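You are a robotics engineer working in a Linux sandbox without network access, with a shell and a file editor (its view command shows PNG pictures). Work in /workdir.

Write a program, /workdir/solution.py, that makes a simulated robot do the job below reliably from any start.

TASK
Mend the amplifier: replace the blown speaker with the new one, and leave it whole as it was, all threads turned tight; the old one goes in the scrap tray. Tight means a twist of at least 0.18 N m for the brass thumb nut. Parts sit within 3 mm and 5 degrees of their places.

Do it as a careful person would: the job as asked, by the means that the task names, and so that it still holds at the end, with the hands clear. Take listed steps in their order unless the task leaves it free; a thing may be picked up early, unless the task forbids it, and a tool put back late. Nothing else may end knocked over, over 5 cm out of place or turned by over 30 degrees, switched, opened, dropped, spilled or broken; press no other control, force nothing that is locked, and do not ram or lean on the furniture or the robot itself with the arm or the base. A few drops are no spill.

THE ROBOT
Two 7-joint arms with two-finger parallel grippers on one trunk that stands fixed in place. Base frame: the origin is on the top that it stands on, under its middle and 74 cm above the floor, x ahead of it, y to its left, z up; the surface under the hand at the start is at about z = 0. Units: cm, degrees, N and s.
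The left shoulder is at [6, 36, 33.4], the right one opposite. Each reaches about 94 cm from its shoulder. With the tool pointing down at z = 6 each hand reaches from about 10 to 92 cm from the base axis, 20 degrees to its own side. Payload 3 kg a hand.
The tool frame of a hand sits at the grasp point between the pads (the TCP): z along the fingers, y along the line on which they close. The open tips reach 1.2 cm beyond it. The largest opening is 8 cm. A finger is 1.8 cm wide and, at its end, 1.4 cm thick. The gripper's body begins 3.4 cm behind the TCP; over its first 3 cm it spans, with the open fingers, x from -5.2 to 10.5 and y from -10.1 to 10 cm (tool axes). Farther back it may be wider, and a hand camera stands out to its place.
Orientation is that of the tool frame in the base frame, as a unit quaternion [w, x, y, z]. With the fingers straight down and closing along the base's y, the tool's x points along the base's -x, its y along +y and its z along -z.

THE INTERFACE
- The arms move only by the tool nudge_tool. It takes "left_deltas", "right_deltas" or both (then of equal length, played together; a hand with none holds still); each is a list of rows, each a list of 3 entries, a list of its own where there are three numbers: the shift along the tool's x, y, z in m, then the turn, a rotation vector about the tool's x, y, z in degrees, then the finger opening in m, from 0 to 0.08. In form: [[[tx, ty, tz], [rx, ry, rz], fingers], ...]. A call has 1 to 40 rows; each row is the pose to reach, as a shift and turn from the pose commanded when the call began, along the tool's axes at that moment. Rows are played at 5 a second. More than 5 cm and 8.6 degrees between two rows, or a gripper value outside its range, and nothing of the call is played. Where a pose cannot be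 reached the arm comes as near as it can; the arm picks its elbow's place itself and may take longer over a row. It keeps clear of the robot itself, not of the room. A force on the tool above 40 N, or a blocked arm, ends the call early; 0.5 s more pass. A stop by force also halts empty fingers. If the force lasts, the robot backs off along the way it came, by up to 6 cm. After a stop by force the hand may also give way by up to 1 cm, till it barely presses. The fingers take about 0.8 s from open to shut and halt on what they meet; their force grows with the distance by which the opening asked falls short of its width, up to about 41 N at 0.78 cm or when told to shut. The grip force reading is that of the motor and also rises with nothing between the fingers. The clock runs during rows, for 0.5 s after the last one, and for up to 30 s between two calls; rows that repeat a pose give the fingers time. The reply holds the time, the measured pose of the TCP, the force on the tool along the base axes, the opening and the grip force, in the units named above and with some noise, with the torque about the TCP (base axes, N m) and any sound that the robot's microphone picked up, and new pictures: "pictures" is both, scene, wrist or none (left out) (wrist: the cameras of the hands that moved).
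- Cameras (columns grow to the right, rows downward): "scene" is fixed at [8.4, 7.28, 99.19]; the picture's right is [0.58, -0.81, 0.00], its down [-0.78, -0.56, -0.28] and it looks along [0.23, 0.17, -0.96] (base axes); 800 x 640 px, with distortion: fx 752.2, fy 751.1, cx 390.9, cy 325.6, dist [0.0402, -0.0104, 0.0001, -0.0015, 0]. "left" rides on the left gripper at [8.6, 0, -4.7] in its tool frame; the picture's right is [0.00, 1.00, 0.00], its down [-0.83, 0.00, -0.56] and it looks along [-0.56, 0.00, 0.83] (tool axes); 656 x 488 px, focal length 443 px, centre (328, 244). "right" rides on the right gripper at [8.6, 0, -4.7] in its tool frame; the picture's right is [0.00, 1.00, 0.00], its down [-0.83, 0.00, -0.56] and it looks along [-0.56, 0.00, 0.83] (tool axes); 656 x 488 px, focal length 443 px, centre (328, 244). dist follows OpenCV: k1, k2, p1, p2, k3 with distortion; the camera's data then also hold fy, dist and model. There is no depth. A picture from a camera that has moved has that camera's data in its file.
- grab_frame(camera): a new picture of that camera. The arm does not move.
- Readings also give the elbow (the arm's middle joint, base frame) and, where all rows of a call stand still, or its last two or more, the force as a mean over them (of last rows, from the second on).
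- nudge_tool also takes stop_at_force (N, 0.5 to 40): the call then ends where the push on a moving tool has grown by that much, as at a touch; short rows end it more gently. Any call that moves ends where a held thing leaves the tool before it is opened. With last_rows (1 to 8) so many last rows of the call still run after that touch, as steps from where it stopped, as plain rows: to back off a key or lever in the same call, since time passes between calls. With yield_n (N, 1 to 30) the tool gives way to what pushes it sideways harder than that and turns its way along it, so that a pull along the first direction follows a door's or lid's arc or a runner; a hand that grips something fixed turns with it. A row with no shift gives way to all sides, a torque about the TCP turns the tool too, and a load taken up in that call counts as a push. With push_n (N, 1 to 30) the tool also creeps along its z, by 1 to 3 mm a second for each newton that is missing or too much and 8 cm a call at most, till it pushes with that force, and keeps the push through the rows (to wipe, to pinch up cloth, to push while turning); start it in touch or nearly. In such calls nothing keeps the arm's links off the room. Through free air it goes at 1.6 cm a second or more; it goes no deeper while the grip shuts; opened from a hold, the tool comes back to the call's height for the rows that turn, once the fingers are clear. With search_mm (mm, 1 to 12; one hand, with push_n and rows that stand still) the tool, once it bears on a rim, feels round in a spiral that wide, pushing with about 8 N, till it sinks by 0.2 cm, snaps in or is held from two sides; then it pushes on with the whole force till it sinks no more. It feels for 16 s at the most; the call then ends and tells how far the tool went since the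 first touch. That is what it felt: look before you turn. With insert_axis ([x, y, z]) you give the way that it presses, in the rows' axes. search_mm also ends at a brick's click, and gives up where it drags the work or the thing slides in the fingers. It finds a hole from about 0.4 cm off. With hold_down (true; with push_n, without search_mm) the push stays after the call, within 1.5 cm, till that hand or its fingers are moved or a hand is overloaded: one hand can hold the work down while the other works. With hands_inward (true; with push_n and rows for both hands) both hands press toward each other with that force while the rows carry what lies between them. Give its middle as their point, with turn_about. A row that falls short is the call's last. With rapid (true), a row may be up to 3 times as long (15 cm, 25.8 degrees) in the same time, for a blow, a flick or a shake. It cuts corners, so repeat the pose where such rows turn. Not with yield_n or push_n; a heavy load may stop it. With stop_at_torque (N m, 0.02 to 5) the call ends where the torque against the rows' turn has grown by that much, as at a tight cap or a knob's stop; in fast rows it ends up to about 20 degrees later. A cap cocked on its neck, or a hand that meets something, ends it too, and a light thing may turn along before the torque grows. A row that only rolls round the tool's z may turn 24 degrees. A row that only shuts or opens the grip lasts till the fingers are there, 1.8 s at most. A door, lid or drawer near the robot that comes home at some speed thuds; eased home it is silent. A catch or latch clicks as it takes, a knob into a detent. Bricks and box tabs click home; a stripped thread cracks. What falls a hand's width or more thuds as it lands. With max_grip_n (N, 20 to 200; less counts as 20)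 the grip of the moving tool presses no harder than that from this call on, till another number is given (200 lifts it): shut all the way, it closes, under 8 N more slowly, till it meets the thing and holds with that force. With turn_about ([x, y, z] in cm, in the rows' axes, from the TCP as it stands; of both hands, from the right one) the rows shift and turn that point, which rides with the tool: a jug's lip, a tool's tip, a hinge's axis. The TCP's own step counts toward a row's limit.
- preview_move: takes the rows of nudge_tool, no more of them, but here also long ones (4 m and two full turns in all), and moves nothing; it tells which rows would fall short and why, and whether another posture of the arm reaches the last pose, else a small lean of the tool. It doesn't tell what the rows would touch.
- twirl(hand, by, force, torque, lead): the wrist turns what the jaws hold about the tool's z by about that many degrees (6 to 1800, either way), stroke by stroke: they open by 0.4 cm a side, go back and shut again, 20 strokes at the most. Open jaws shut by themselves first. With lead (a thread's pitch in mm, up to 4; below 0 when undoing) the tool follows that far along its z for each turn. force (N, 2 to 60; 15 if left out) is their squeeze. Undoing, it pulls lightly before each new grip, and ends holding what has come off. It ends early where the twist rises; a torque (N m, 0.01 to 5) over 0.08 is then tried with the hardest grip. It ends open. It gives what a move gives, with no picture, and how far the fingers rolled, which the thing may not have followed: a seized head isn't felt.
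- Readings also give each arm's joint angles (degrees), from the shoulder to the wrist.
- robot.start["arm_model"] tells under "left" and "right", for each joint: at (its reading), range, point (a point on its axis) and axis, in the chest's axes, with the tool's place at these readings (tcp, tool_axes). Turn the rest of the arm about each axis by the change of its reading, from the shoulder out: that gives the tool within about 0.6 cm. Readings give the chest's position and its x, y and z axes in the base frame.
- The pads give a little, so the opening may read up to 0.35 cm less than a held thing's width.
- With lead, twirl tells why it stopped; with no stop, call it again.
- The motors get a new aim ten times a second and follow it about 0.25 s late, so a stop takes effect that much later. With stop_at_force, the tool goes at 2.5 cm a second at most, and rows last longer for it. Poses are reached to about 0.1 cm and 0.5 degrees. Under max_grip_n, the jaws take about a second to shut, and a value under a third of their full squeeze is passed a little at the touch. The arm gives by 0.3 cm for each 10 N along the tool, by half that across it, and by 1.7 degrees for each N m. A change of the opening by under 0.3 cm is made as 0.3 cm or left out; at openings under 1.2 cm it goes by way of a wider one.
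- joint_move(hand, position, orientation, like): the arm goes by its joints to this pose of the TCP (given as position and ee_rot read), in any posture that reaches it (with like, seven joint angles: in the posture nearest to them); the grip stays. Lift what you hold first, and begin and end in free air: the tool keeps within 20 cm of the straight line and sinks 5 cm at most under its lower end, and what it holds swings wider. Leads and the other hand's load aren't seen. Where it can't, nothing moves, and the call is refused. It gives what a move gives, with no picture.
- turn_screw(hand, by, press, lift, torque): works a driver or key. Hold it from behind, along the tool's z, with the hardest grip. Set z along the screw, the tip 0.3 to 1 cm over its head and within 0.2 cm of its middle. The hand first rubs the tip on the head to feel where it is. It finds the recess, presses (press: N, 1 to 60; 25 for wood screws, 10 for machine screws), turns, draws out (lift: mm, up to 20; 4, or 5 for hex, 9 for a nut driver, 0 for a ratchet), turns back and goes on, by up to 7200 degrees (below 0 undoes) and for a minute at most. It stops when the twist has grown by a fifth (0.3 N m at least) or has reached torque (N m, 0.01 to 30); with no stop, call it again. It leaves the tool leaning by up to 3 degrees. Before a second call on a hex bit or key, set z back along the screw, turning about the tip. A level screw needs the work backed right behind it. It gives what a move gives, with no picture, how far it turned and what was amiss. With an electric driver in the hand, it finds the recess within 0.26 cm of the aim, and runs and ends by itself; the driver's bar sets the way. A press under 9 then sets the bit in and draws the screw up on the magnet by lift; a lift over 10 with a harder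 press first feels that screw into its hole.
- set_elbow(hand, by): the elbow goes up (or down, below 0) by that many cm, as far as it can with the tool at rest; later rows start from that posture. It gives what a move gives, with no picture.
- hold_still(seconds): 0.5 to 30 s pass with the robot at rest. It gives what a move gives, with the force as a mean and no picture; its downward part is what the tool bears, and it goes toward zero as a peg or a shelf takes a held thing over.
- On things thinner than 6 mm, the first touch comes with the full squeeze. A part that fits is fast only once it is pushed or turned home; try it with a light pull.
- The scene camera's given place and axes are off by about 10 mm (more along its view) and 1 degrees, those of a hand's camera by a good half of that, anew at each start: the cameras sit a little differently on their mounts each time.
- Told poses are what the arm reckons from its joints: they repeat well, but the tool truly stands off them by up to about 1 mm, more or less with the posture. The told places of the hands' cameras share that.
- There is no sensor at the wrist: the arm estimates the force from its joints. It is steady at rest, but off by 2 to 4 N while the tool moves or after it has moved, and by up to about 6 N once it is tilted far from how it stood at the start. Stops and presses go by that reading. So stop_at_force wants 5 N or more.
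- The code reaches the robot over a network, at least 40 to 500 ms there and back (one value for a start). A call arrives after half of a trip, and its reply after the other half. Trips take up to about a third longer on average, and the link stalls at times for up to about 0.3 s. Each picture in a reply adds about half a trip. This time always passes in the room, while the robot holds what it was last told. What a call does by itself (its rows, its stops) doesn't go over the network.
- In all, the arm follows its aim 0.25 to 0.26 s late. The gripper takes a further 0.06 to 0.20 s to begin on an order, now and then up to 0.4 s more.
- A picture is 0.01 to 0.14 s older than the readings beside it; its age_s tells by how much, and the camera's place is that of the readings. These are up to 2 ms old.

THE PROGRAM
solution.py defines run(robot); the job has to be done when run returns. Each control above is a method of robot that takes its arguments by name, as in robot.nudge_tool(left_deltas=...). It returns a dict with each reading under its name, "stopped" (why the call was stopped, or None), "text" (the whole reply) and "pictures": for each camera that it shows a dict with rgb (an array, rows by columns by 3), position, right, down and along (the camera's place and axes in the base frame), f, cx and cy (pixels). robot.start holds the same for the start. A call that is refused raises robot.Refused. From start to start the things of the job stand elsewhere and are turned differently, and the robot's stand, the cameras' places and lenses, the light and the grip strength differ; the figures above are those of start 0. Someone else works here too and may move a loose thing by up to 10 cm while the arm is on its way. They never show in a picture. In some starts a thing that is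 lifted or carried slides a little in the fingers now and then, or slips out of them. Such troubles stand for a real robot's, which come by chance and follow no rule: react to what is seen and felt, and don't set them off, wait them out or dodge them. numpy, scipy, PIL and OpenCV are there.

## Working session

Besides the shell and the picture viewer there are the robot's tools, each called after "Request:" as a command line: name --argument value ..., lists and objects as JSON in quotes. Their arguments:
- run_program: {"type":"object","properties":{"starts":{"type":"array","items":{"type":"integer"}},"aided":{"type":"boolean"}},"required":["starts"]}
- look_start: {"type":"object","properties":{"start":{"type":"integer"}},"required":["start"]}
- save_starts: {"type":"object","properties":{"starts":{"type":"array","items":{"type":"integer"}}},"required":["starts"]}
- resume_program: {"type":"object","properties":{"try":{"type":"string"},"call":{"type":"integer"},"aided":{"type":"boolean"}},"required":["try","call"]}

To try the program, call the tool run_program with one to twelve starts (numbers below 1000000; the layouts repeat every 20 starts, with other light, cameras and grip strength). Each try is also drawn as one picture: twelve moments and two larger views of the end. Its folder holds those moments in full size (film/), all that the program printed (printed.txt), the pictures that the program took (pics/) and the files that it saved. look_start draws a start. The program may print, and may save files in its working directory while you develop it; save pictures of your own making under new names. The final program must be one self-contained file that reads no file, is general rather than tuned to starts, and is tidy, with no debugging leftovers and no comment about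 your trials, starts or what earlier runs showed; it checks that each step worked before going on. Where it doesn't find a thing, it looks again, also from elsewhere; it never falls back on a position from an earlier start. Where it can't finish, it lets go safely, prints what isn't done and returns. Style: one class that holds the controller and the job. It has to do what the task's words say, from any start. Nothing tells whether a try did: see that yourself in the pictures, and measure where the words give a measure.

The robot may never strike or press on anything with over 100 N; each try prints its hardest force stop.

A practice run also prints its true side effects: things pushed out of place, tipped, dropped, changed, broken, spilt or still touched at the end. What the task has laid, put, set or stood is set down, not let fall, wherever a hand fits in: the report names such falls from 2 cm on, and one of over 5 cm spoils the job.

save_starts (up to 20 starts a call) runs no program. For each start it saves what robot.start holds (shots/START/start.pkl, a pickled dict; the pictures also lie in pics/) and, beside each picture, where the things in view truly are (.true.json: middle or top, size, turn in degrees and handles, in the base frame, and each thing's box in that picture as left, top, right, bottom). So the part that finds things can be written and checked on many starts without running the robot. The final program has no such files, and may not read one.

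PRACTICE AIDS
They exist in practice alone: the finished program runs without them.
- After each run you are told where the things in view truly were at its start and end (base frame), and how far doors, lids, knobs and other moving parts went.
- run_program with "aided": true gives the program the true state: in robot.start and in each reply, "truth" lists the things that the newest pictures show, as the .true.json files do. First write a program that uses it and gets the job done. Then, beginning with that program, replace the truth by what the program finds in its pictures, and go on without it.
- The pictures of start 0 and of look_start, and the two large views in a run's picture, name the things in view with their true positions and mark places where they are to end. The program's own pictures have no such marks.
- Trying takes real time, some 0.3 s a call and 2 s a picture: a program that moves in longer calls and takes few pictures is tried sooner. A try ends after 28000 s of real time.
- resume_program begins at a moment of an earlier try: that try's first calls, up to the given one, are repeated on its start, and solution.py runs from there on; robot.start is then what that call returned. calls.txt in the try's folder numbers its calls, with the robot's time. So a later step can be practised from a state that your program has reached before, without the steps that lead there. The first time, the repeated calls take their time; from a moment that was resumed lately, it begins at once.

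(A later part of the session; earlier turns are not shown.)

```bash
cd /workdir; sed -n 1,470p main.py
```

```text
"""Replaces the blown speaker of the amplifier with the new one.

Things are found by fitting their outlines to the edges in the hand cameras' pictures.
Lengths are in cm and angles in degrees; a pose is a 4 x 4 matrix in the base frame.
"""
from contextlib import suppress
from itertools import chain, product
from types import SimpleNamespace

import cv2
import numpy as np
from scipy import ndimage
from scipy.optimize import least_squares
from scipy.spatial.transform import Rotation

# How the colour changes across an edge, from a thing's inside to its outside.
BRIGHTER, DARKER, ANY = (1 / 3, 1 / 3, 1 / 3), (-1 / 3, -1 / 3, -1 / 3), (0, 0, 0)
REDDER, GREENER, LESS_YELLOW, LESS_BLUE = (1, 0, -1), (-1, 1, 0), (0, -1, 1), (0, 0, -1)

# The amplifier, measured from the middle of the speaker's seat at the level of the work board.
FLOOR, BAR_LEVEL, NUT_LEVEL, THREAD_START, STUD_TOP = 1.2, 6.2, 7.1, 7.7, 8.1
STUD_Y, PITCH = 6.8, 0.1
BOARD, TRAY_FLOOR, MAGNET_TOP, HIGHEST = 0.9, 0.4, 5.0, 8.3

# The hand, in the tool frame.
CAMERA_AT, CAMERA_LEAN = np.array([8.6, 0, -4.7]), 34.2
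TIP, PALM, FLANGE = 1.2, 3.4, 20.7
# Blocks of its body and a box round them all: from and to which x, to which y, and from how far behind the TCP.
HAND_BLOCKS = [(-1.8, 1.8, 10.1, PALM), (-3.0, 3.0, 10.1, 5.5), (-5.2, 8, 1.8, 4.45), (6.5, 10.5, 1.8, PALM)]
HAND_BOX = (-5.2, 10.5, 10.1, 3.0)
HAND_CORNERS = [(x, y, -PALM) for x in (-5.2, 10.5) for y in (-10.1, 10.1)] + [
    (x, y, -FLANGE) for x in (-5, 5) for y in (-5, 5)]
BLOCK_CORNERS = [(x, y, -depth) for near, far, side, depth in HAND_BLOCKS for x in (near, far) for y in (-side, side)]
STROKE, ROLL_RANGE, WRIST_MIDDLE, REST_HEIGHT = 270, 145, -45, 38
# Nearer to its shoulder than this, an upright hand needs the elbow swung inward by so much.
CRAMPED, SWING = 32.5, 50
UP, NOWHERE = np.array([0.0, 0.0, 1.0]), np.empty((0, 3))

# How freely a fit may change x, y, z and the turns about them.
LOOSE = np.array([1.0, 1.0, 0.3, 1.0, 1.0, 5.0])
STEADY = np.array([0.25, 0.25, 0.05, 0.2, 0.2, 0.6])
IN_HAND = np.array([0.3, 0.3, 0.2, 2.0, 2.0, 3.0])
UNCALIBRATED = np.array([1.0, 1.0, 1.0, 1.5, 1.5, 3.0])
FALLEN = np.array([1.0, 1.0, 1.0, 8.0, 15.0, 5.0])

HOVER, ATTEMPTS, TIGHT, CROWDED, WIDE, LEANING = 6.0, 20, 0.22, 4, 3, 4
# Offsets along the tool's x and y to try when a hole does not slip over its stud.
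OFFSETS = [(0, 0)] + [(side * radius * np.cos(angle), side * radius * np.sin(angle))
                      for radius, count in ((0.13, 2), (0.25, 4))
                      for angle in np.linspace(0, np.pi, count, endpoint=False) for side in (1, -1)]


class AmplifierRepair:
    """Controls the two arms and does the job."""

    def __init__(self, robot):
        self.robot = robot
        self.reading = robot.start
        self.hand = self.worker = 'right'
        self.opening = {hand: min(8.0, robot.start[hand + '_finger_gap']) for hand in ('left', 'right')}
        self.swing = {'left': 0, 'right': 0}
        self.mount = {}
        self.levels = {}
        self.held = None
        self.grip = None
        self.idle_force = 0.0
        self.wary = False
        self.board = None
        self.front = np.inf
        self.make_things()

    # ------------------------------------------------------------------ geometry

    @staticmethod
    def frame(x=0.0, y=0.0, z=0.0, rx=0.0, ry=0.0, rz=0.0):
        pose = np.eye(4)
        pose[:3, :3] = Rotation.from_rotvec([rx, ry, rz], degrees=True).as_matrix()
        pose[:3, 3] = x, y, z
        return pose

    @staticmethod
    def apply(pose, points):
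        return np.asarray(points) @ pose[:3, :3].T + pose[:3, 3]

    @staticmethod
    def heading(pose):
        return np.degrees(np.arctan2(-pose[0, 1], pose[1, 1]))

    @staticmethod
    def tilt(pose):
        return np.degrees(np.arccos(min(1.0, abs(pose[2, 2]))))

    @staticmethod
    def wrap(angle, period=360):
        return (angle + period / 2) % period - period / 2

    def upright(self, pose):
        return self.frame(*pose[:3, 3], rz=self.heading(pose))

    def downward(self, position, yaw, lean=0.0):
        """The tool's pose with the fingers down, leaning toward the side away from the camera."""
        return self.frame(*position, rz=yaw) @ self.frame(ry=180 + lean)

    # ------------------------------------------------------------------ outlines
    # A row of an outline: x, y, top, foot, outward normal (2), slope, edge radius, colour change (3).
    # Where a side faces the camera, its edge is seen at the foot, otherwise at the top.

    @staticmethod
    def circle(radius, top, foot, change, count, y=0.0, rounded=0.0):
        angles = np.linspace(0, 2 * np.pi, count, endpoint=False)
        return np.array([[radius * c, y + radius * s, top, foot, c, s, 0, rounded, *change]
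                         for c, s in zip(np.cos(angles), np.sin(angles))])

    @staticmethod
    def line(start, end, change, count, depth=0.0, rounded=0.0):
        """A straight edge whose outside lies to the right."""
        dx, dy, dz = np.subtract(end, start) / np.hypot(end[0] - start[0], end[1] - start[1])
        return np.array([[x, y, z, z - depth, dy, -dx, dz, rounded, *change]
                         for x, y, z in np.linspace(start, end, count)])

    def box(self, near, far, half, top, foot, change, corner, spacing, rounded=0.0):
        sides = [((far, corner - half), (far, half - corner)), ((far - corner, half), (near + corner, half)),
                 ((near, half - corner), (near, corner - half)), ((near + corner, -half), (far - corner, -half))]
        return np.vstack([self.line((*a, top), (*b, top), change, max(5, int(np.hypot(*np.subtract(a, b)) / spacing)),
                                    top - foot, rounded) for a, b in sides])

    @staticmethod
    def moved(outline, angle=0.0, lift=0.0):
        turn = Rotation.from_euler('z', angle, degrees=True).as_matrix()[:2, :2]
        return np.c_[outline[:, :2] @ turn.T, outline[:, 2:4] + lift, outline[:, 4:6] @ turn.T, outline[:, 6:]]

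    def make_things(self):
        """Describes each thing: its outline, a coarser one to search with, and how it is gripped.

        Lifts are the heights to search at, and roam is how far from the board a lost part is looked for.
        Awkward grips (a lean, a shift along the part and a lift) are for when a plain grip has no room.
        A part that can topple onto its narrow side has a second shape, which is thin along its x.
        """
        def thing(name, *shapes, **details):
            usual = dict(pose=None, place=None, located=False, magnet=False, toppled=False, shapes=shapes or [{}],
                         lifts=(0, 5.4), roam=30, turns=range(0, 360, 10))
            details = {**usual, **usual['shapes'][0], **details}
            return SimpleNamespace(name=name, **{'body': details['sketch'], **details})

        bar = self.box(-1.11, 1.11, 8.17, 0.9, 0, REDDER, 0.5, 0.5, 0.07)
        holes = [self.circle(-0.315, 0.9, 0.9, LESS_BLUE, 16, y) for y in (-STUD_Y, STUD_Y)]
        blade = self.box(-0.45, 0.45, 8.17, 2.22, 0, REDDER, 0.1, 0.5, 0.07)
        flat = dict(outline=np.vstack([bar, *holes]), sketch=bar[::2], toppled=False, rise=1.4, width=2.13,
                    squeeze=1.0)
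        on_edge = dict(outline=blade, sketch=blade[::2], toppled=True, rise=2.2, width=0.8, squeeze=0.0)
        self.bar = thing('clamp bar', flat, on_edge, step=0.5, period=180, turns=(90, 270), open=3.6,
                         awkward_grips=list(product((0, -12, 20, 40), (0, -3, 3, -5, 5, -6.5, 6.5), [0])))

        nut = self.circle(1.285, 1.2, 0, LESS_YELLOW, 48, rounded=0.08)
        face = [[0.6, 1.285 * np.sin(a), 1.285 * (1 + np.cos(a)), 1.285 * (1 - np.cos(a)), 1, 0, 0, 0, *LESS_YELLOW]
                for a in np.linspace(-1, 1, 12)]
        wheel = np.vstack([face, self.line((0.45, 1.285, 2.57), (-0.45, 1.285, 2.57), LESS_YELLOW, 8, 2.57, 1.285)])
        wheel = np.vstack([wheel, self.moved(wheel, 180)])
        on_face = dict(outline=np.vstack([nut, self.circle(-0.31, 1.2, 1.2, DARKER, 16)]), sketch=nut[::2], period=0,
                       toppled=False, lifts=(0, 2.2, 5.4), roam=12, turns=range(0, 360, 10), rise=1.5, width=2.4,
                       squeeze=1.5, awkward_grips=[(0, 0, 0.55), (-12, 0, 0.25), (-20, 0, 0.2)])
        on_rim = dict(outline=wheel, sketch=wheel[::2], period=180, toppled=True, lifts=(0,), roam=4, turns=(90, 270),
                      rise=2.1, width=1.1, squeeze=0.0, awkward_grips=list(product((0, -15, 15), [0], (0, 0.6, 1.15))))
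        self.nuts = [thing('thumb nut', on_face, on_rim, step=0.25, open=3.6, stud=y, on_stud=True)
                     for y in (-STUD_Y, STUD_Y)]

        rim = self.box(-5.9, 9.9, 10.4, 6.6, 6.6, BRIGHTER, 0.5, 0.5)
        walls = self.box(-7.085, 11.085, 11.585, 6.6, 0, GREENER, 1.2, 0.9, 0.5)
        outside = self.box(-7.085, 11.085, 11.585, 6.6, 0, ANY, 0.2, 0.5)
        electronics = self.line((7, -10, 4.2), (7, 10, 4.2), ANY, 40)
        self.cabinet = thing('cabinet', outline=np.vstack([rim, walls]), sketch=np.vstack([rim[::5], walls[::3]]),
                             step=0.8, period=360, lifts=(0, -1, 1), roam=None,
                             body=np.vstack([rim, outside, self.moved(outside[::2], lift=-5.4), electronics]))

        tray = self.box(-8, 8, 8, 2.2, 0, GREENER, 1.5, 0.8, 0.3)
        self.tray = thing('scrap tray', outline=tray, sketch=tray[::2], step=0.8, period=90, lifts=(0,),
                          roam=None, body=self.box(-8, 8, 8, 2.2, 0, ANY, 0.3, 0.4))

        cap = self.circle(2.475, MAGNET_TOP, MAGNET_TOP, DARKER, 36)
        window = np.vstack([self.circle(4.56, 0.45, 0.45, BRIGHTER, 72)[4:9],
                            self.line((4.3, 0.81, 0.98), (3.0, 0.81, 2.23), DARKER, 5),
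                            self.moved(self.line((3.0, -0.81, 2.23), (4.3, -0.81, 0.98), DARKER, 5), 60)])
        windows = np.vstack([self.moved(window, 60 * k) for k in range(6)])
        speaker = np.vstack([cap, windows, self.circle(5.15, 0.45, 0, ANY, 36)[2:-1]])
        self.old, self.new = (thing(name, outline=speaker, sketch=np.vstack([cap[::2], windows[::2]]), body=speaker,
                                    step=0.4, period=60, magnet=True, rise=4.45, width=5.4, open=7.4, squeeze=0.0,
                                    awkward_grips=[(34, 0, 0)]) for name in ('blown speaker', 'new speaker'))
        block = self.box(3.8, 5.4, 1.31, 1.2, 1.2, DARKER, 0.15, 0.2)
        self.terminal = block[(block[:, 0] < 4.6) & (abs(block[:, 1]) > 0.85)]

    def is_nut(self, thing):
        return any(thing is nut for nut in self.nuts)

    # ------------------------------------------------------------------ vision

    def view_of(self, picture, tool, gap):
        axes = np.array([picture['right'], picture['down'], picture['along']], float).T
        told = np.eye(4)
        told[:3, :3], told[:3, 3] = Rotation.from_matrix(axes).as_matrix(), self.apply(tool, CAMERA_AT)
        image = cv2.GaussianBlur(picture['rgb'].astype(np.float32), (0, 0), 0.7)
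        return SimpleNamespace(image=image, log=np.log(cv2.GaussianBlur(image, (0, 0), 1.0) + 15), told=told,
                               camera=told @ self.frame(*self.mount.get(self.hand, np.zeros(6))),
                               f=picture['f'], centre=np.array([picture['cx'], picture['cy']]),
                               tool=tool, gap=gap)

    @staticmethod
    def project(view, points, camera=None):
        camera = view.camera if camera is None else camera
        local = (points - camera[:3, 3]) @ camera[:3, :3]
        return local[..., :2] / np.maximum(local[..., 2:], 0.5) * view.f + view.centre

    @staticmethod
    def sight(view, pose):
        line = (pose - view.camera)[:3, 3]
        return line / np.linalg.norm(line)

    @staticmethod
    def sample(image, pixels):
        """The nearest pixels' values, and which of them lie in the picture."""
        index = np.floor(pixels).astype(int)
        kept = np.clip(index, 2, np.array(image.shape[1::-1]) - 3)
        return image[kept[..., 1], kept[..., 0]], (kept == index).all(-1)

    def unhidden(self, view, thing):
        """The part of the picture where neither the fingers nor another held thing is in the way."""
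        solids = [self.apply(view.tool, [(x, side * (view.gap / 2 + y), z) for x in (-1, 1)
                                         for y, z in ((0, TIP), (1.5, TIP), (0, -PALM), (3.2, -PALM))])
                  for side in (-1, 1)]
        if self.held is not None and self.held is not thing:
            rows = self.held.outline
            solids.append(self.apply(view.tool @ self.grip, np.vstack([rows[:, [0, 1, 2]], rows[:, [0, 1, 3]]])))
        mask = np.ones(view.image.shape[:2], np.uint8)
        for solid in solids:
            cv2.fillConvexPoly(mask, cv2.convexHull(self.project(view, solid).astype(np.int32)), 0)
        return cv2.erode(mask, np.ones((11, 11), np.uint8))

    def edge_points(self, view, thing, outline, pose):
        """The outline's points as this view sees them, in the thing's frame, and which a magnet doesn't hide."""
        eye = self.apply(np.linalg.inv(pose), view.camera[:3, 3])
        normals, radius = outline[:, 4:6], outline[:, 7]
        slant = np.arctan2(((eye[:2] - outline[:, :2]) * normals).sum(1), eye[2] - outline[:, 2])
        heights = np.where(slant > 0, outline[:, 3] + radius, outline[:, 2] - radius) - radius * np.sin(slant)
        points = np.c_[outline[:, :2] - normals * (radius * (1 - np.cos(slant)))[:, None], heights]
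        clear = np.ones(len(points), bool)
        for level in (3.0, 3.9, 4.8) if thing.magnet else ():
            passing = points + (eye - points) * ((level - heights) / (eye[2] - heights))[:, None]
            clear &= (heights > level) | (np.hypot(passing[:, 0], passing[:, 1]) > 2.85)
        return points, clear

    def scores(self, view, mask, outline, pose, shifts, probe):
        """How well the colour changes across the outline agree with the picture, for each shift."""
        normals = outline[:, 4:6] @ pose[:3, :2].T
        tops = self.apply(pose, outline[:, :3] - outline[:, 7:8] * UP) + shifts[:, None]
        facing = ((view.camera[:3, 3] - tops) * normals).sum(-1) > 0
        points = tops + (facing * (outline[:, 3] - outline[:, 2] + 2 * outline[:, 7]))[..., None] * pose[:3, 2]
        outer, inner = (self.project(view, points + side * probe * normals) for side in (1, -1))
        change = ((self.sample(view.log, outer)[0] - self.sample(view.log, inner)[0]) * outline[:, 8:]).sum(-1)
        free, inside = self.sample(mask, (outer + inner) / 2)
        seen = inside & (free > 0)
        return (np.tanh(change / 0.3) * seen).sum(1) / np.maximum(seen.sum(1), 0.7 * len(outline))

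    def search(self, view, thing, pose, span, turn, step):
        """The best poses on a grid round the given one, within span cm and turn degrees."""
        mask = self.unhidden(view, thing)
        grid = step * np.arange(-int(span / step), int(span / step) + 1)
        shifts = np.array([(x, y, 0) for x in grid for y in grid])
        if span > WIDE:
            if thing.roam and self.board is not None:
                shifts = shifts[self.off_board(pose[:3, 3] + shifts) < thing.roam]
                shifts[:, 2] = self.ground(pose[:3, 3] + shifts) - self.level
            shifts = shifts[self.sample(mask, self.project(view, pose[:3, 3] + shifts))[1]]
        if not len(shifts):
            return []
        outline = thing.sketch if step >= thing.step else thing.outline
        turn = min(turn, thing.period / 2)
        notch = np.degrees(1.3 * step / np.hypot(*outline[:, :2].T).max())
        angles = np.linspace(-turn, turn, 2 * int(np.ceil(turn / notch)) + 1)
        table = np.array([self.scores(view, mask, outline, pose @ self.frame(rz=angle), shifts, 0.7 * step)
                          for angle in angles])
        found = []
        for _ in range(4 if span > WIDE else 1):
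            i, j = np.unravel_index(table.argmax(), table.shape)
            found.append(self.frame(*shifts[j]) @ pose @ self.frame(rz=angles[i]))
            table[:, np.linalg.norm(shifts - shifts[j], axis=1) < 2] = -1
        return found

    def edges(self, view, mask, thing, pose, reach):
        """Looks for each outline point's edge up to reach pixels to either side of it."""
        outline = thing.outline
        local, clear = self.edge_points(view, thing, outline, pose)
        pixels = self.project(view, self.apply(pose, local))
        along = np.c_[-outline[:, 5], outline[:, 4], outline[:, 6]]
        tangents = self.project(view, self.apply(pose, local + 0.01 * along)) - pixels
        tangents /= np.linalg.norm(tangents, axis=1, keepdims=True) + 1e-9
        normals = np.c_[-tangents[:, 1], tangents[:, 0]]
        steps = np.arange(-reach - 1.5, reach + 1.6, 0.5)
        profile = 0
        for side in (-1.5, 0, 1.5):
            at = (pixels + side * tangents - 0.5)[:, None] + steps[:, None] * normals[:, None]
            profile = profile + cv2.remap(view.image, at.astype(np.float32), None, cv2.INTER_LINEAR,
                                          borderMode=cv2.BORDER_REPLICATE) / 3
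        slope = profile[:, 2:] - profile[:, :-2]
        strength = np.where(outline[:, 8:].any(1, keepdims=True), (slope * outline[:, None, 8:]).sum(-1),
                            np.linalg.norm(slope, axis=-1) / 1.7)
        peak = strength[:, 1:-1].argmax(1) + 1
        before, top, after = (strength[np.arange(len(peak)), peak + k] for k in (-1, 0, 1))
        shift = steps[peak + 1] + 0.25 * (before - after) / np.minimum(before - 2 * top + after, -1e-6)
        free, inside = self.sample(mask, pixels)
        seen = clear & inside & (free > 0)
        hit = seen & (top > 2.5) & (top >= before) & (top >= after)
        return SimpleNamespace(view=view, points=local[hit], pixels=(pixels + shift[:, None] * normals)[hit],
                               normals=normals[hit], seen=seen.sum())

    def misses(self, edges, pose, camera=None):
        pixels = self.project(edges.view, self.apply(pose, edges.points), camera)
        return ((pixels - edges.pixels) * edges.normals).sum(1)

    @staticmethod
    def soften(misses, scale):
        """Residuals in which stray edges count little."""
        return np.sign(misses) * np.sqrt(np.log1p((misses / scale) ** 2))

    def fit(self, views, thing, pose, slack, sigma):
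        """Refines a pose that is within slack cm; sigma tells how freely each of its six values may change."""
        outline, masks = thing.outline, [self.unhidden(view, thing) for view in views]
        distance = np.median(np.linalg.norm(self.apply(pose, outline[:, :3]) - views[0].camera[:3, 3], axis=1))
        pixel = distance / views[0].f

        def misses(change):
            changed = pose @ self.frame(*change)
            return np.concatenate([self.misses(each, changed) for each in edges])

        change = np.zeros(6)
        for reach in np.round(np.geomspace(max(3.0, slack / pixel), 2.0, 4)):
            edges = [self.edges(view, mask, thing, pose @ self.frame(*change), reach)
                     for view, mask in zip(views, masks)]
            change = least_squares(lambda c: np.r_[0.5 * self.soften(misses(c), max(0.8, reach / 4)), c / sigma],
                                   change, x_scale=sigma, max_nfev=12).x
        close = (abs(misses(change)) < 1.0 + 0.015 / pixel).sum()
        seen = max(sum(each.seen for each in edges), 0.3 * len(outline))
        return SimpleNamespace(pose=pose @ self.frame(*change), edges=edges, share=close / seen)

    def is_itself(self, view, thing, pose):
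        """Tells a thing from others of its shape: by its colour, a speaker's label or the other nut's place."""
        patch = self.circle(1.8, MAGNET_TOP, 0, ANY, 24) if thing.magnet else self.circle(0.45, 1.3, 0, ANY, 24)
        colours = self.sample(view.log, self.project(view, self.apply(pose, patch[:, :3])))[0]
        red, yellow = np.median(colours[:, :2] - colours[:, 1:], axis=0)
        if thing.magnet:
            return (red > 0.6) == (thing is self.old)
        if thing is self.bar:
            return yellow < -0.2
        if thing.toppled and (red > 0.42 or yellow < 0.55):
            return False
        return not (self.is_nut(thing) and any(
            np.linalg.norm(np.cross((nut.pose - pose)[:3, 3], self.sight(view, pose))) < 1.5
            for nut in self.nuts if nut is not thing))

    def with_terminal(self, view, speaker, pose):
        """The speaker's pose turned to the spoke that bears the terminal block, or None if that doesn't show."""
        mask = self.unhidden(view, speaker)
        poses = [pose @ self.frame(rz=60 * k) for k in range(6)]
        marks = np.array([self.scores(view, mask, self.terminal, each, np.zeros((1, 3)), 0.2)[0] for each in poses])
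        best, second = np.sort(marks)[:-3:-1]
        return poses[marks.argmax()] if best > 0.5 and best - second > 0.25 else None

    def spot(self, view, thing, guess, span, turn, sigma=LOOSE):
        """Looks for a thing in one picture. Notes its pose and returns the fit, or None."""
        poses = (self.search(view, thing, rough, thing.step, 2, thing.step / 3)[0]
                 for lift in (thing.lifts if span > 2 else (0,))
                 for rough in self.search(view, thing, self.raised(guess, lift), span, turn, thing.step))
        best, share = None, 0.7 if span > WIDE else 0.5
        for pose in chain(poses, [guess]):
            fit = self.fit([view], thing, pose, thing.step / 2, sigma)
            if fit.share > share and self.is_itself(view, thing, fit.pose):
                best, share = fit, fit.share
            if share > 0.8:
                break
        if best is None:
            return None
        pose = self.with_terminal(view, thing, best.pose) if thing is self.new and turn > 30 else best.pose
        thing.pose, thing.located = best.pose if pose is None else pose, pose is not None
        return best if thing.located else None

    def blue_cloud(self, views, middle):
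        """The points of the largest body near the board that is blue in three pictures or more."""
        grid = np.moveaxis(np.mgrid[-26:26:0.4, -26:26:0.4, -1:14:0.4], 0, -1) + middle
        votes = 0
        for view in views:
            blue, inside = self.sample(view.log[..., 2] - view.log[..., :2].max(-1) > 0.25, self.project(view, grid))
            votes = votes + (blue & inside & (self.off_board(grid[:, :, :1]) < 8))
        bodies = ndimage.label(votes >= max(3, 0.75 * votes.max()), np.ones((3, 3, 3)))[0]
        return grid[bodies == 1 + np.bincount(bodies.ravel(), minlength=2)[1:].argmax()]

    def spot_bar(self, views, middle):
        """Looks for the bar in several pictures at once, however it leans or has rolled; True if it is found."""
        cloud = self.blue_cloud(views, middle)
        if len(cloud) < 80:
            return False
        axis = np.linalg.svd(cloud - cloud.mean(0), full_matrices=False)[2][0]
        axis *= np.sign(axis @ self.bar.pose[:3, 1]) or 1
        line = self.frame(*cloud.mean(0), rz=np.degrees(np.arctan2(-axis[0], axis[1])))
        line = line @ self.frame(rx=np.degrees(np.arcsin(axis[2])))
        along = (cloud - cloud.mean(0)) @ axis
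        fits = []
        for shape, roll, shift in product(self.bar.shapes, (-25, 0, 25), (along.min() + 8.3, along.max() - 8.3)):
            vars(self.bar).update(shape)
            pose = line @ self.frame(y=shift, ry=roll) @ self.frame(z=-self.bar.outline[:, 2].max() / 2)
            fit = self.fit(views, self.bar, self.fit(views, self.bar, pose, 1.0, FALLEN).pose, 0.4, FALLEN)
            fits.append((fit.share - abs(fit.pose[2, 0]) / 5, fit, shape))
        _, fit, shape = max(fits, key=lambda each: each[0])
        if fit.share > 0.6:
            vars(self.bar).update(shape, pose=fit.pose, located=True)
        return fit.share > 0.6

    def spot_cabinet(self, view):
        """Follows the small shifts of the cabinet; False if it isn't where it was."""
        standing = self.frame(*self.cabinet.pose[:2, 3], self.level, rz=self.heading(self.cabinet.pose))
        fit = self.fit([view], self.cabinet, standing, 0.3, STEADY)
        if fit.share > 0.45:
            self.cabinet.pose = fit.pose
        return fit.share > 0.45

    def measure_grip(self, view):
        """Notes how the held part lies in the fingers; False if that doesn't show."""
        part, expected = self.held, view.tool @ self.grip
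        fits = [self.fit([view], part, expected, 0.15, IN_HAND)]
        for drop in (0.0, 0.4, -0.4, 0.8, 1.2, 1.6):
            if drop < 0.5 or max(fit.share for fit in fits) < 0.65:
                pose = self.search(view, part, self.raised(expected, -drop), 0.9, 8, 0.12)[0]
                fits.append(self.fit([view], part, pose, 0.2, IN_HAND))
        best = max(fits, key=lambda fit: fit.share - 0.2 * np.linalg.norm((fit.pose - expected)[:3, 3]))
        if best.share < 0.55:
            return False
        pose = self.upright(best.pose) if self.tilt(best.pose) < 2 else best.pose
        if self.is_nut(part):  # so small a thing tells its distance poorly
            sight = self.sight(view, pose)
            pose = self.frame(*(sight * ((expected - pose)[:3, 3] @ sight))) @ pose
        self.grip = np.linalg.inv(view.tool) @ pose
        return True

    def is_green(self, view, points):
        colours, inside = self.sample(view.log, self.project(view, points))
        red, green, blue = np.moveaxis(colours, -1, 0)
        return inside & (green > red + 0.18) & (green > blue - 0.05)

    def board_in_scene(self):
        """The middle of what the scene camera shows of the green board, or None."""
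        picture = self.robot.start['pictures']['scene']
        view = self.view_of(picture, np.eye(4), 0)
        view.camera[:3, 3] = picture['position']
        points = np.array([(x, y, BOARD) for x in range(10, 80) for y in range(-60, 61)])
        green = self.is_green(view, points)
        return np.median(points[green], axis=0) if green.sum() > 100 else None

    def map_board(self, view):
        """Notes, on a 1 cm grid round the cabinet, where the board is bare but for the new speaker."""
        grid = np.array([[(x, y, 0) for y in range(-40, 41)] for x in range(-40, 41)])
        bare = self.is_green(view, self.apply(self.cabinet.pose, grid))
        bare = cv2.morphologyEx(bare.astype(np.uint8), cv2.MORPH_OPEN, np.ones((3, 3), np.uint8))
        if self.board is not None:
            bare |= self.board.bare
        if not bare.any():
            raise LookupError('the work board was not seen')
        whole = cv2.fillConvexPoly(bare.copy(), cv2.convexHull(cv2.findNonZero(bare)), 1)
        bare |= whole & (np.linalg.norm(self.apply(self.cabinet.pose, grid) - self.new.pose[:3, 3], axis=-1) < 9)
        self.board = SimpleNamespace(bare=bare, away=cv2.distanceTransform(1 - whole, cv2.DIST_L2, 3),
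                                     pose=self.upright(self.cabinet.pose) @ self.frame(-40.5, -40.5))
        self.front = np.percentile(self.apply(self.cabinet.pose, grid[bare > 0])[:, 0], 99)

    def off_board(self, points):
```

```bash
cd /workdir; sed -n 470,900p main.py
```

```text
    def off_board(self, points):
        return self.sample(self.board.away, self.apply(np.linalg.inv(self.board.pose), points)[..., 1::-1])[0]

    def in_cabinet(self, points):
        return (abs(self.apply(np.linalg.inv(self.cabinet.pose), points)[..., :2] - (2, 0)) < (8.5, 11)).all(-1)

    def ground(self, points):
        """The height of what lies below each point: the cabinet's floor, the tray's, the table or the board."""
        in_tray = (abs(self.apply(np.linalg.inv(self.tray.pose), points)[..., :2]) < 7.5).all(-1)
        return self.level + np.select([self.in_cabinet(points), in_tray, self.off_board(points) > 1.5],
                                      [FLOOR, TRAY_FLOOR, -BOARD])

    # ------------------------------------------------------------------ controller

    @property
    def level(self):
        """The height of the work board, as the working arm reckons it."""
        return self.levels.get(self.hand, BOARD)

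    def read(self, name):
        return self.reading[f'{self.hand}_{name}']

    def tool(self):
        w, x, y, z = self.read('ee_rot')
        return self.frame(*self.read('position'), *Rotation.from_quat([x, y, z, w]).as_rotvec(degrees=True))

    def shoulder(self, hand=None):
        return np.add(self.robot.start['arm_model'][hand or self.hand]['point'][0], self.robot.start['chest position'])

    def side(self):
        return 1 if self.hand == 'left' else -1

    def bearing(self, position):
        dx, dy, _ = position - self.shoulder()
        return np.degrees(np.arctan2(dy, dx))

    def middle_yaw(self, position):
        """The tool's heading there when the wrist is in the middle of its range."""
        return self.bearing(position) + self.side() * (WRIST_MIDDLE + self.swing[self.hand])

    def roll_of(self, pose):
        """How far the wrist is from the middle of its range at this pose of the tool."""
        return self.wrap(self.heading(pose) - self.middle_yaw(pose[:3, 3]))

    def rolled(self):
        """How far the wrist is from the middle of its range now."""
        return self.side() * (self.read('joint angles')[6] - WRIST_MIDDLE)

    def range_to(self, pose, hand=None):
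        return np.linalg.norm((pose[:3, 3] - self.shoulder(hand))[:2])

    def other_hand(self):
        return 'left' if self.hand == 'right' else 'right'

    def play(self, rows, **options):
        """Plays rows of (shift, turn, opening); True if they ran to their end."""
        deltas = [[[float(v) / 100 for v in shift], [float(v) for v in turn], opening / 100]
                  for shift, turn, opening in rows]
        self.reading = self.robot.nudge_tool(**{f'{self.hand}_deltas': deltas}, **options)
        self.opening[self.hand] = rows[-1][2]
        if self.held is not None and self.read('finger_gap') < self.held.width - 0.6:
            part, self.held = self.held, None
            part.pose = self.upright(self.tool() @ self.grip)
            part.pose[2, 3] = self.level
            raise LookupError(f'the {part.name} slipped out of the fingers')
        return not self.reading['stopped']

    def jaws(self, opening, **options):
        self.play([((0, 0, 0), (0, 0, 0), opening)], **options)

    def snapshot(self):
        self.jaws(self.opening[self.hand], pictures='wrist')
        self.idle_force = self.read('contact_force')[2]
        return self.view_of(self.reading['pictures'][self.hand], self.tool(), self.read('finger_gap'))

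    def load(self):
        """How much harder the tool is pulled down than in free air, where the last picture was taken."""
        return self.idle_force - self.read('contact_force')[2]

    def move(self, goal, step=3.0, **options):
        """Moves the tool straight to a pose, rolling the way that the wrist allows; True unless stopped."""
        start = self.tool()
        turn = self.middle_yaw(goal[:3, 3]) - self.middle_yaw(start[:3, 3]) - self.rolled()
        turn += self.wrap(self.heading(goal) - self.heading(start) - turn)
        lean = Rotation.from_matrix((self.frame(rz=turn) @ start)[:3, :3].T @ goal[:3, :3]).as_rotvec(degrees=True)
        shift = (goal - start)[:3, 3]
        count = int(max(np.linalg.norm(shift) / step, (abs(turn) + np.linalg.norm(lean)) / 8)) + 1
        path = []
        for part in np.linspace(0, 1, count + 1):
            path.append(self.frame(rz=part * turn) @ start @ self.frame(0, 0, 0, *(part * lean)))
            path[-1][:3, 3] = start[:3, 3] + part * shift
        for first in range(0, count, 40):
            steps = [np.linalg.inv(path[first]) @ pose for pose in path[first + 1:first + 41]]
            rows = [(each[:3, 3], Rotation.from_matrix(each[:3, :3]).as_rotvec(degrees=True), self.opening[self.hand])
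                    for each in steps]
            if not self.play(rows, **options):
                return False
        return True

    def raised(self, pose, height):
        return self.frame(z=height) @ pose

    def aloft(self, tool):
        """A pose of the tool, raised if need be till the fingers and what they hold clear everything on the board."""
        if self.held is None:
            room = tool[2, 3] - TIP - 1.8
        else:
            foot = self.apply(tool @ self.grip, self.held.outline[:, [0, 1, 3]])[:, 2].min()
            room = foot - (1.8 if self.held.magnet else 0.9)
        lack = self.level + HIGHEST - room
        return self.raised(tool, lack) if lack > 0.5 else tool

    def travel(self, goal, detour=()):
        """Goes up, across above everything on the board, and down to a pose in free air; after a bump, warily."""
        start = self.tool()
        stops = [self.aloft(pose) for pose in (start, *detour, goal)]
        if not all(self.move(pose, **({'stop_at_force': 15} if self.wary else {}))
                   for pose in stops if pose is not start):
            self.wary = True
            raise LookupError('the arm was stopped on its way')
        if stops[-1] is not goal and self.feel(goal, 12) > 0.5:
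            raise LookupError('the arm could not go down')

    def feel(self, goal, force, overshoot=0.0):
        """Moves slowly up or down to a pose while the way is free; returns how far short the tool ends.

        With an overshoot, a touch is expected at the pose, and the tool creeps up to so far past it.
        """
        for _ in range(4):
            before = self.tool()[2, 3]
            free = self.move(self.raised(goal, -overshoot), 0.2 if overshoot else 0.4, stop_at_force=force)
            short = (self.tool()[2, 3] - goal[2, 3]) * np.sign(before - goal[2, 3])
            if free or short < 0.15 or abs(before - self.tool()[2, 3]) < 0.08:
                break
        return short

    def roll(self, angle, opening, sink=0.0, pace=22, **options):
        """Sets the jaws and then rolls the tool, clockwise as seen from above, sinking by so much."""
        count = int(abs(angle) / pace) + 1
        rows = [((0, 0, sink * k / count), (0, 0, angle * k / count), opening) for k in range(count + 1)]
        return self.play(rows, **options)

    def rise(self, height=REST_HEIGHT):
        if self.tool()[2, 3] < height:
            self.move(self.raised(self.tool(), height - self.tool()[2, 3]))

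    def set_posture(self, swing):
        """High above the work, puts the elbow straight up, or swings it inward by this angle."""
        self.rise()
        position = self.tool()[:3, 3]
        x, y, z, w = Rotation.from_matrix(self.downward(position, self.bearing(position))[:3, :3]).as_quat()
        like = [-self.side() * self.bearing(position) - 0.95 * swing, -20 - 0.85 * swing, 0.75 * swing,
                self.read('joint angles')[3], 0.7 * swing, 80, -0.6 * swing]
        try:
            self.reading = self.robot.joint_move(hand=self.hand, position=position.tolist(),
                                                 orientation=[w, x, y, z], like=[float(a) for a in like])
            self.swing[self.hand] = swing
        except self.robot.Refused as refusal:
            print(f'The arm keeps its posture: {refusal}')

    def keep_swing(self):
        """Lowers a swung elbow that has crept up again."""
        excess = self.read('elbow')[2] - self.shoulder()[2] - 22
        if self.swing[self.hand] and excess > 2:
            self.reading = self.robot.set_elbow(hand=self.hand, by=-float(excess))

    def rest(self):
        """Takes the hand up and out to its own side; False if it doesn't get there."""
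        self.rise()
        position = (self.shoulder()[0] + 34, self.cabinet.pose[1, 3] + 42 * self.side(), REST_HEIGHT)
        self.move(self.downward(position, 0))
        if self.swing[self.hand] or abs(self.read('joint angles')[2]) > 45:
            self.set_posture(0)
        return np.linalg.norm(self.tool()[:3, 3] - position) < 8

    def make_way_for(self, hand):
        if hand != self.hand and not any(self.rest() for _ in range(3)):
            raise RuntimeError(f'the {self.hand} arm cannot get out of the way')
        self.hand = hand

    def use(self, hand):
        """Makes this hand the working one."""
        self.make_way_for(hand)
        if hand not in self.mount:
            self.calibrate()

    # ------------------------------------------------------------------ planning

    def hands_for(self, pose):
        """The hand that works best at a place, and the other one."""
        return sorted(('left', 'right'), key=lambda hand: max(3 * (self.range_to(pose, hand) - 68),
                                                              45 - self.range_to(pose, hand)))

    def obstacles(self, without):
        things = [self.cabinet, self.tray, self.bar, self.old, self.new, *self.nuts]
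        points = [self.apply(thing.pose, thing.body[:, :3]) for thing in things
                  if thing is not without and thing.pose is not None]
        studs = self.apply(self.cabinet.pose, [(0, y, STUD_TOP) for y in (-STUD_Y, STUD_Y)])
        if self.is_nut(without):
            studs = studs[np.linalg.norm(studs[:, :2] - without.pose[:2, 3], axis=1) > 0.8]
        return np.vstack([*points, studs])

    def crowding(self, tool, obstacles, opening):
        """0 if the hand has room at this pose, and more than CROWDED if it would touch something."""
        x, y, z = self.apply(np.linalg.inv(tool), obstacles).T
        box, *blocks = (np.max([near - x, x - far, abs(y) - side], axis=0)[z < -depth].min(initial=9)
                        for near, far, side, depth in (HAND_BOX, *HAND_BLOCKS))
        fingers = np.maximum(abs(x) - 1.05, abs(y) - opening / 2 - 1.5 - 0.3 * (TIP - z))[z < TIP].min(initial=9)
        return sum(10 * max(0, 0.5 - room) + np.clip(1.0 - spare, 0, 1.5)
                   for room, spare in ((min(blocks) - 0.2, box - 0.3), (fingers, fingers)))

    def strain(self, tool, obstacles=NOWHERE, opening=0.0):
        """How unfit a pose of the tool is: 0 if it is in easy reach and the hand has room."""
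        reach = np.linalg.norm(self.apply(tool, (0, 0, -FLANGE)) - self.shoulder())
        cost = max(0, 35 - reach) / 3 + max(0, reach - 78) + max(0, abs(self.roll_of(tool)) - ROLL_RANGE)
        cost += max(0, CRAMPED - self.range_to(tool, self.other_hand())) / 3
        corners = self.apply(tool, HAND_CORNERS)
        cost += max(0, np.minimum(corners[:, 0] - self.front - 1, 30 - corners[:, 2]).max())
        cost += 10 * max(0, self.level + 0.6 - self.apply(tool, BLOCK_CORNERS)[:, 2].min())
        return cost + self.crowding(tool, obstacles, opening)

    def grasp(self, part, pose, turn, lean=0.0, shift=0.0, lift=0.0):
        """The tool's pose for gripping a part; a leaning hand stays higher, as a corner of its fingers dips."""
        dip = 0.9 * abs(np.sin(np.radians(lean))) - TIP * (1 - np.cos(np.radians(lean)))
        return pose @ self.downward((0, shift, part.rise + dip + lift), turn, lean)

    def best_grasp(self, part, goal=None, grips=((0, 0, 0),)):
        """The way to grip a part that suits both where it lies and where it is to go."""
        obstacles = self.obstacles(part)
        poses = [part.pose] if goal is None or not part.period else [part.pose, goal]

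        def cost(way):
            _, lean, shift, lift = way
            return abs(lean) / 100 + abs(shift) / 10 + lift / 2 + sum(
                self.strain(tool, obstacles, part.open) + (self.roll_of(tool) / 200) ** 2
                for tool in (self.grasp(part, pose, *way) for pose in poses))

        return self.grasp(part, part.pose, *min(((turn, *grip) for turn in part.turns for grip in grips), key=cost))

    def free_place(self, part, taken=NOWHERE, reserved=NOWHERE):
        """A bare place on the board, near the part's own, where the hand has room to set it down.

        The part keeps away from taken and from reserved points, the hand only from taken ones.
        """
        rim = np.c_[part.sketch[:, :2] + 0.4 * part.sketch[:, 4:6], np.zeros(len(part.sketch))]
        obstacles = np.vstack([self.obstacles(part), taken])
        avoided = np.vstack([obstacles, reserved])[:, :2]
        best, lowest = None, np.inf
        for x, y in np.argwhere(self.board.bare):
            for yaw in (0, 90) if part is self.bar else (0,):
                local = self.frame(x + 0.5, y + 0.5, rz=yaw)
                pose = self.board.pose @ local
                cost = np.linalg.norm((pose - part.pose)[:2, 3]) / 10
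                if cost > lowest or not self.sample(self.board.bare, self.apply(local, rim)[:, 1::-1])[0].all():
                    continue
                if np.linalg.norm(self.apply(pose, rim)[:, None, :2] - avoided, axis=2).min() < 0.8:
                    continue
                for turn in (90, 270) if part is self.bar else range(0, 360, 30):
                    tool = self.grasp(part, pose, turn)
                    total = cost + self.strain(tool, obstacles, part.open) + abs(self.roll_of(tool)) / 300
                    if total < lowest:
                        best, lowest = pose, total
        if best is None:
            self.map_board(self.look(self.cabinet.pose[:3, 3], 50, [self.heading(self.tool()) + 75]))
            raise LookupError(f'no room was seen on the board for the {part.name}')
        return best

    def viewpoint(self, target, distance, yaw, lean):
        """The tool's pose from which the hand camera looks at a point."""
        tool = self.downward((0, 0, 0), yaw, lean)
        along = self.apply(tool @ self.frame(ry=-CAMERA_LEAN), UP)
        tool[:3, 3] = target - distance * along - self.apply(tool, CAMERA_AT)
        return tool

    def look(self, target, distance, yaws=range(0, 360, 30), lean=CAMERA_LEAN):
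        """Takes a picture of a point, from the easiest of the given headings."""
        roll = self.roll_of(self.tool())
        options = [(self.viewpoint(target, distance, yaw, each), abs(each - lean) / 30)
                   for yaw in yaws for each in (0, 17, CAMERA_LEAN)]
        self.travel(min(options, key=lambda o: self.strain(o[0]) + o[1] + abs(self.roll_of(o[0]) - roll) / 200)[0])
        return self.snapshot()

    # ------------------------------------------------------------------ finding things

    def calibrate(self):
        """Finds how this hand's camera sits on its mount, from pictures of the cabinet from several sides."""
        self.mount[self.hand] = np.zeros(6)
        sightings = []
        for roll, lean, distance in ((-45, 34, 44), (-45, 34, 25), (-125, 0, 25), (-45, 17, 28), (45, 0, 26),
                                     (130, 0, 34), (130, 17, 25)):
            middle = self.apply(self.cabinet.pose, (2, 0, HIGHEST))
            view = self.look(middle, distance, [self.middle_yaw(middle) - self.side() * roll], lean)
            fit = self.spot(view, self.cabinet, self.upright(self.cabinet.pose), 2.9, 4, UNCALIBRATED)
            if fit is None:
                sightings = []
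                self.find(self.cabinet)
                continue
            sightings += fit.edges
            self.solve_mount(sightings)
        if len(sightings) < 4:
            del self.mount[self.hand]
            raise LookupError('the cabinet was seen from too few sides')

    def solve_mount(self, sightings):
        guess = self.upright(self.cabinet.pose)

        def residuals(values):
            mount, pose = self.frame(*values[:6]), guess @ self.frame(*values[6:9], rz=values[9])
            misses = [self.misses(edges, pose, edges.view.told @ mount) for edges in sightings]
            return np.r_[0.25 * self.soften(np.concatenate(misses), 2.5) * 2.5, values[:6] / 0.6,
                         (pose[2, 3] - BOARD) / 0.2]

        values = least_squares(residuals, np.r_[self.mount[self.hand], np.zeros(4)], max_nfev=60).x
        self.mount[self.hand] = values[:6]
        self.cabinet.pose = guess @ self.frame(*values[6:9], rz=values[9])
        self.levels[self.hand] = self.cabinet.pose[2, 3]

    def find(self, thing, turn=180):
        """Looks for a thing at its last known place, then over the board and all round; returns the picture."""
        last = self.upright(self.cabinet.pose if thing.pose is None else thing.pose)
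        last[2, 3] = self.level
        to_middle = (self.cabinet.pose - last)[:2, 3]
        self.rise(20)
        views = []
        for distance, shift in ((34, (0, 0)), (42, (8, 10)), (42, (8, -10)), (46, to_middle), (40, (-10, 0)),
                                (40, (0, 18)), (40, (0, -18)), (28, (0, 0)), (34, to_middle)):
            guess = self.frame(*shift) @ last
            views.append(self.look(guess[:3, 3], distance))
            if thing is self.bar:
                if self.spot_bar(views, last[:3, 3]):
                    return views[-1]
                continue
            for shape in thing.shapes:
                vars(thing).update(shape)
                if self.spot(views[-1], thing, guess, 30, 45 if thing is self.cabinet else turn):
                    return views[-1]
        raise RuntimeError(f'the {thing.name} was not found')

    def survey(self):
        """Finds the cabinet, the tray and room on the board."""
        guess = self.board_in_scene()
        places = ([] if guess is None else [guess]) + [np.array([35, y, BOARD]) for y in (0, 30, -30)]
        whole = SimpleNamespace(**vars(self.cabinet))
        whole.sketch = np.vstack([whole.sketch, self.moved(self.bar.sketch[::2], lift=BAR_LEVEL)])
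        for place in places:
            self.cabinet.pose = self.frame(*place)
            looker, self.hand = self.hands_for(self.cabinet.pose)
            self.make_way_for(looker)
            self.rise()
            if self.spot(self.look(place, 48, [0]), whole, self.frame(*place), 20, 180, UNCALIBRATED):
                break
        else:
            raise RuntimeError('the amplifier was not found')
        self.cabinet.pose = whole.pose
        self.worker, other = self.hands_for(whole.pose)
        self.hand = other
        self.use(self.worker)
        view = self.look(self.apply(self.cabinet.pose, (2, 0, 0)), 50, [self.heading(self.cabinet.pose)])
        for thing in (self.tray, self.new):
            if not self.spot(view, thing, self.upright(self.cabinet.pose), 36, thing.period / 2):
                self.find(thing, thing.period / 2)
        self.map_board(view)
        self.rest()
        for part in (self.old, self.bar, *self.nuts):
            part.pose, part.located = self.seat(part), True
        self.new.located = False

    def seat(self, part):
        """Where a part belongs in the cabinet."""
        if self.is_nut(part):
            return self.cabinet.pose @ self.frame(0, part.stud, NUT_LEVEL)
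        return self.cabinet.pose @ self.frame(z=BAR_LEVEL if part is self.bar else FLOOR)

    def misfit(self, part):
        """How far a part is from its seat: sideways, in height, turned and tilted."""
        error = np.linalg.inv(self.seat(part)) @ part.pose
        turn = self.wrap(self.heading(error), 180 if part is self.bar else 360) if part.period else 0
        return np.array([np.hypot(*error[:2, 3]), abs(error[2, 3]), abs(turn), self.tilt(error)])

    def is_seated(self, part):
        return (self.misfit(part) < (0.25, 0.3, 3.5, 4)).all()

    def is_scrapped(self):
        return (abs((np.linalg.inv(self.tray.pose) @ self.old.pose)[:3, 3]) < (2.6, 2.6, 1.2)).all()

    # ------------------------------------------------------------------ handling parts

    def resting(self, part):
        """The part's pose, upright and on the surface that it evidently stands on, unless it leans."""
        if self.tilt(part.pose) > LEANING:
            return part.pose
        pose = self.upright(part.pose)
        levels = np.array([self.level, self.ground(pose[:3, 3]), self.seat(part)[2, 3]])
        if abs(levels - pose[2, 3]).min() < 0.3:
            pose[2, 3] = levels[abs(levels - pose[2, 3]).argmin()]
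        return pose

    def approach(self, part, goal):
        """Brings the open hand above a part and sees that it is there; returns the pose to grip it in."""
        expected, tool = part.pose, self.best_grasp(part, goal)
        view = self.hover(part, tool)
        if not self.spot(view, part, expected, 1.5, 10) or np.linalg.norm((part.pose - expected)[:3, 3]) > 1.0:
            raise LookupError(f'the {part.name} is not where it was')
        part.pose = self.resting(part)
        return part.pose @ np.linalg.inv(expected) @ tool

    def hover(self, part, tool):
        self.opening[self.hand], part.located = part.open, False
        self.travel(self.raised(tool, HOVER))
        return self.snapshot()

    def take(self, part, tool):
        """Lowers the open fingers round a part, shuts them and lifts it."""
        part.located = False
        if self.feel(tool, 8) < 0.65:
            self.jaws(part.squeeze)
            if abs(self.read('finger_gap') - part.width) < 0.3:
                if not self.lift(part):
                    raise LookupError(f'the {part.name} is stuck')
                return
            self.jaws(part.open)
        self.move(self.raised(self.tool(), HOVER))
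        raise LookupError(f'the fingers missed the {part.name}')

    def lift(self, part):
        """Lifts the part that the fingers have shut on clear of where it was; False if it doesn't come alone."""
        start = self.tool()
        self.held, self.grip = part, np.linalg.inv(start) @ part.pose
        height = np.clip((self.aloft(start) - start)[2, 3], 1.0, 2.8)
        if self.feel(self.raised(start, height), 14) < 0.5 and self.load() < 9:
            return True
```

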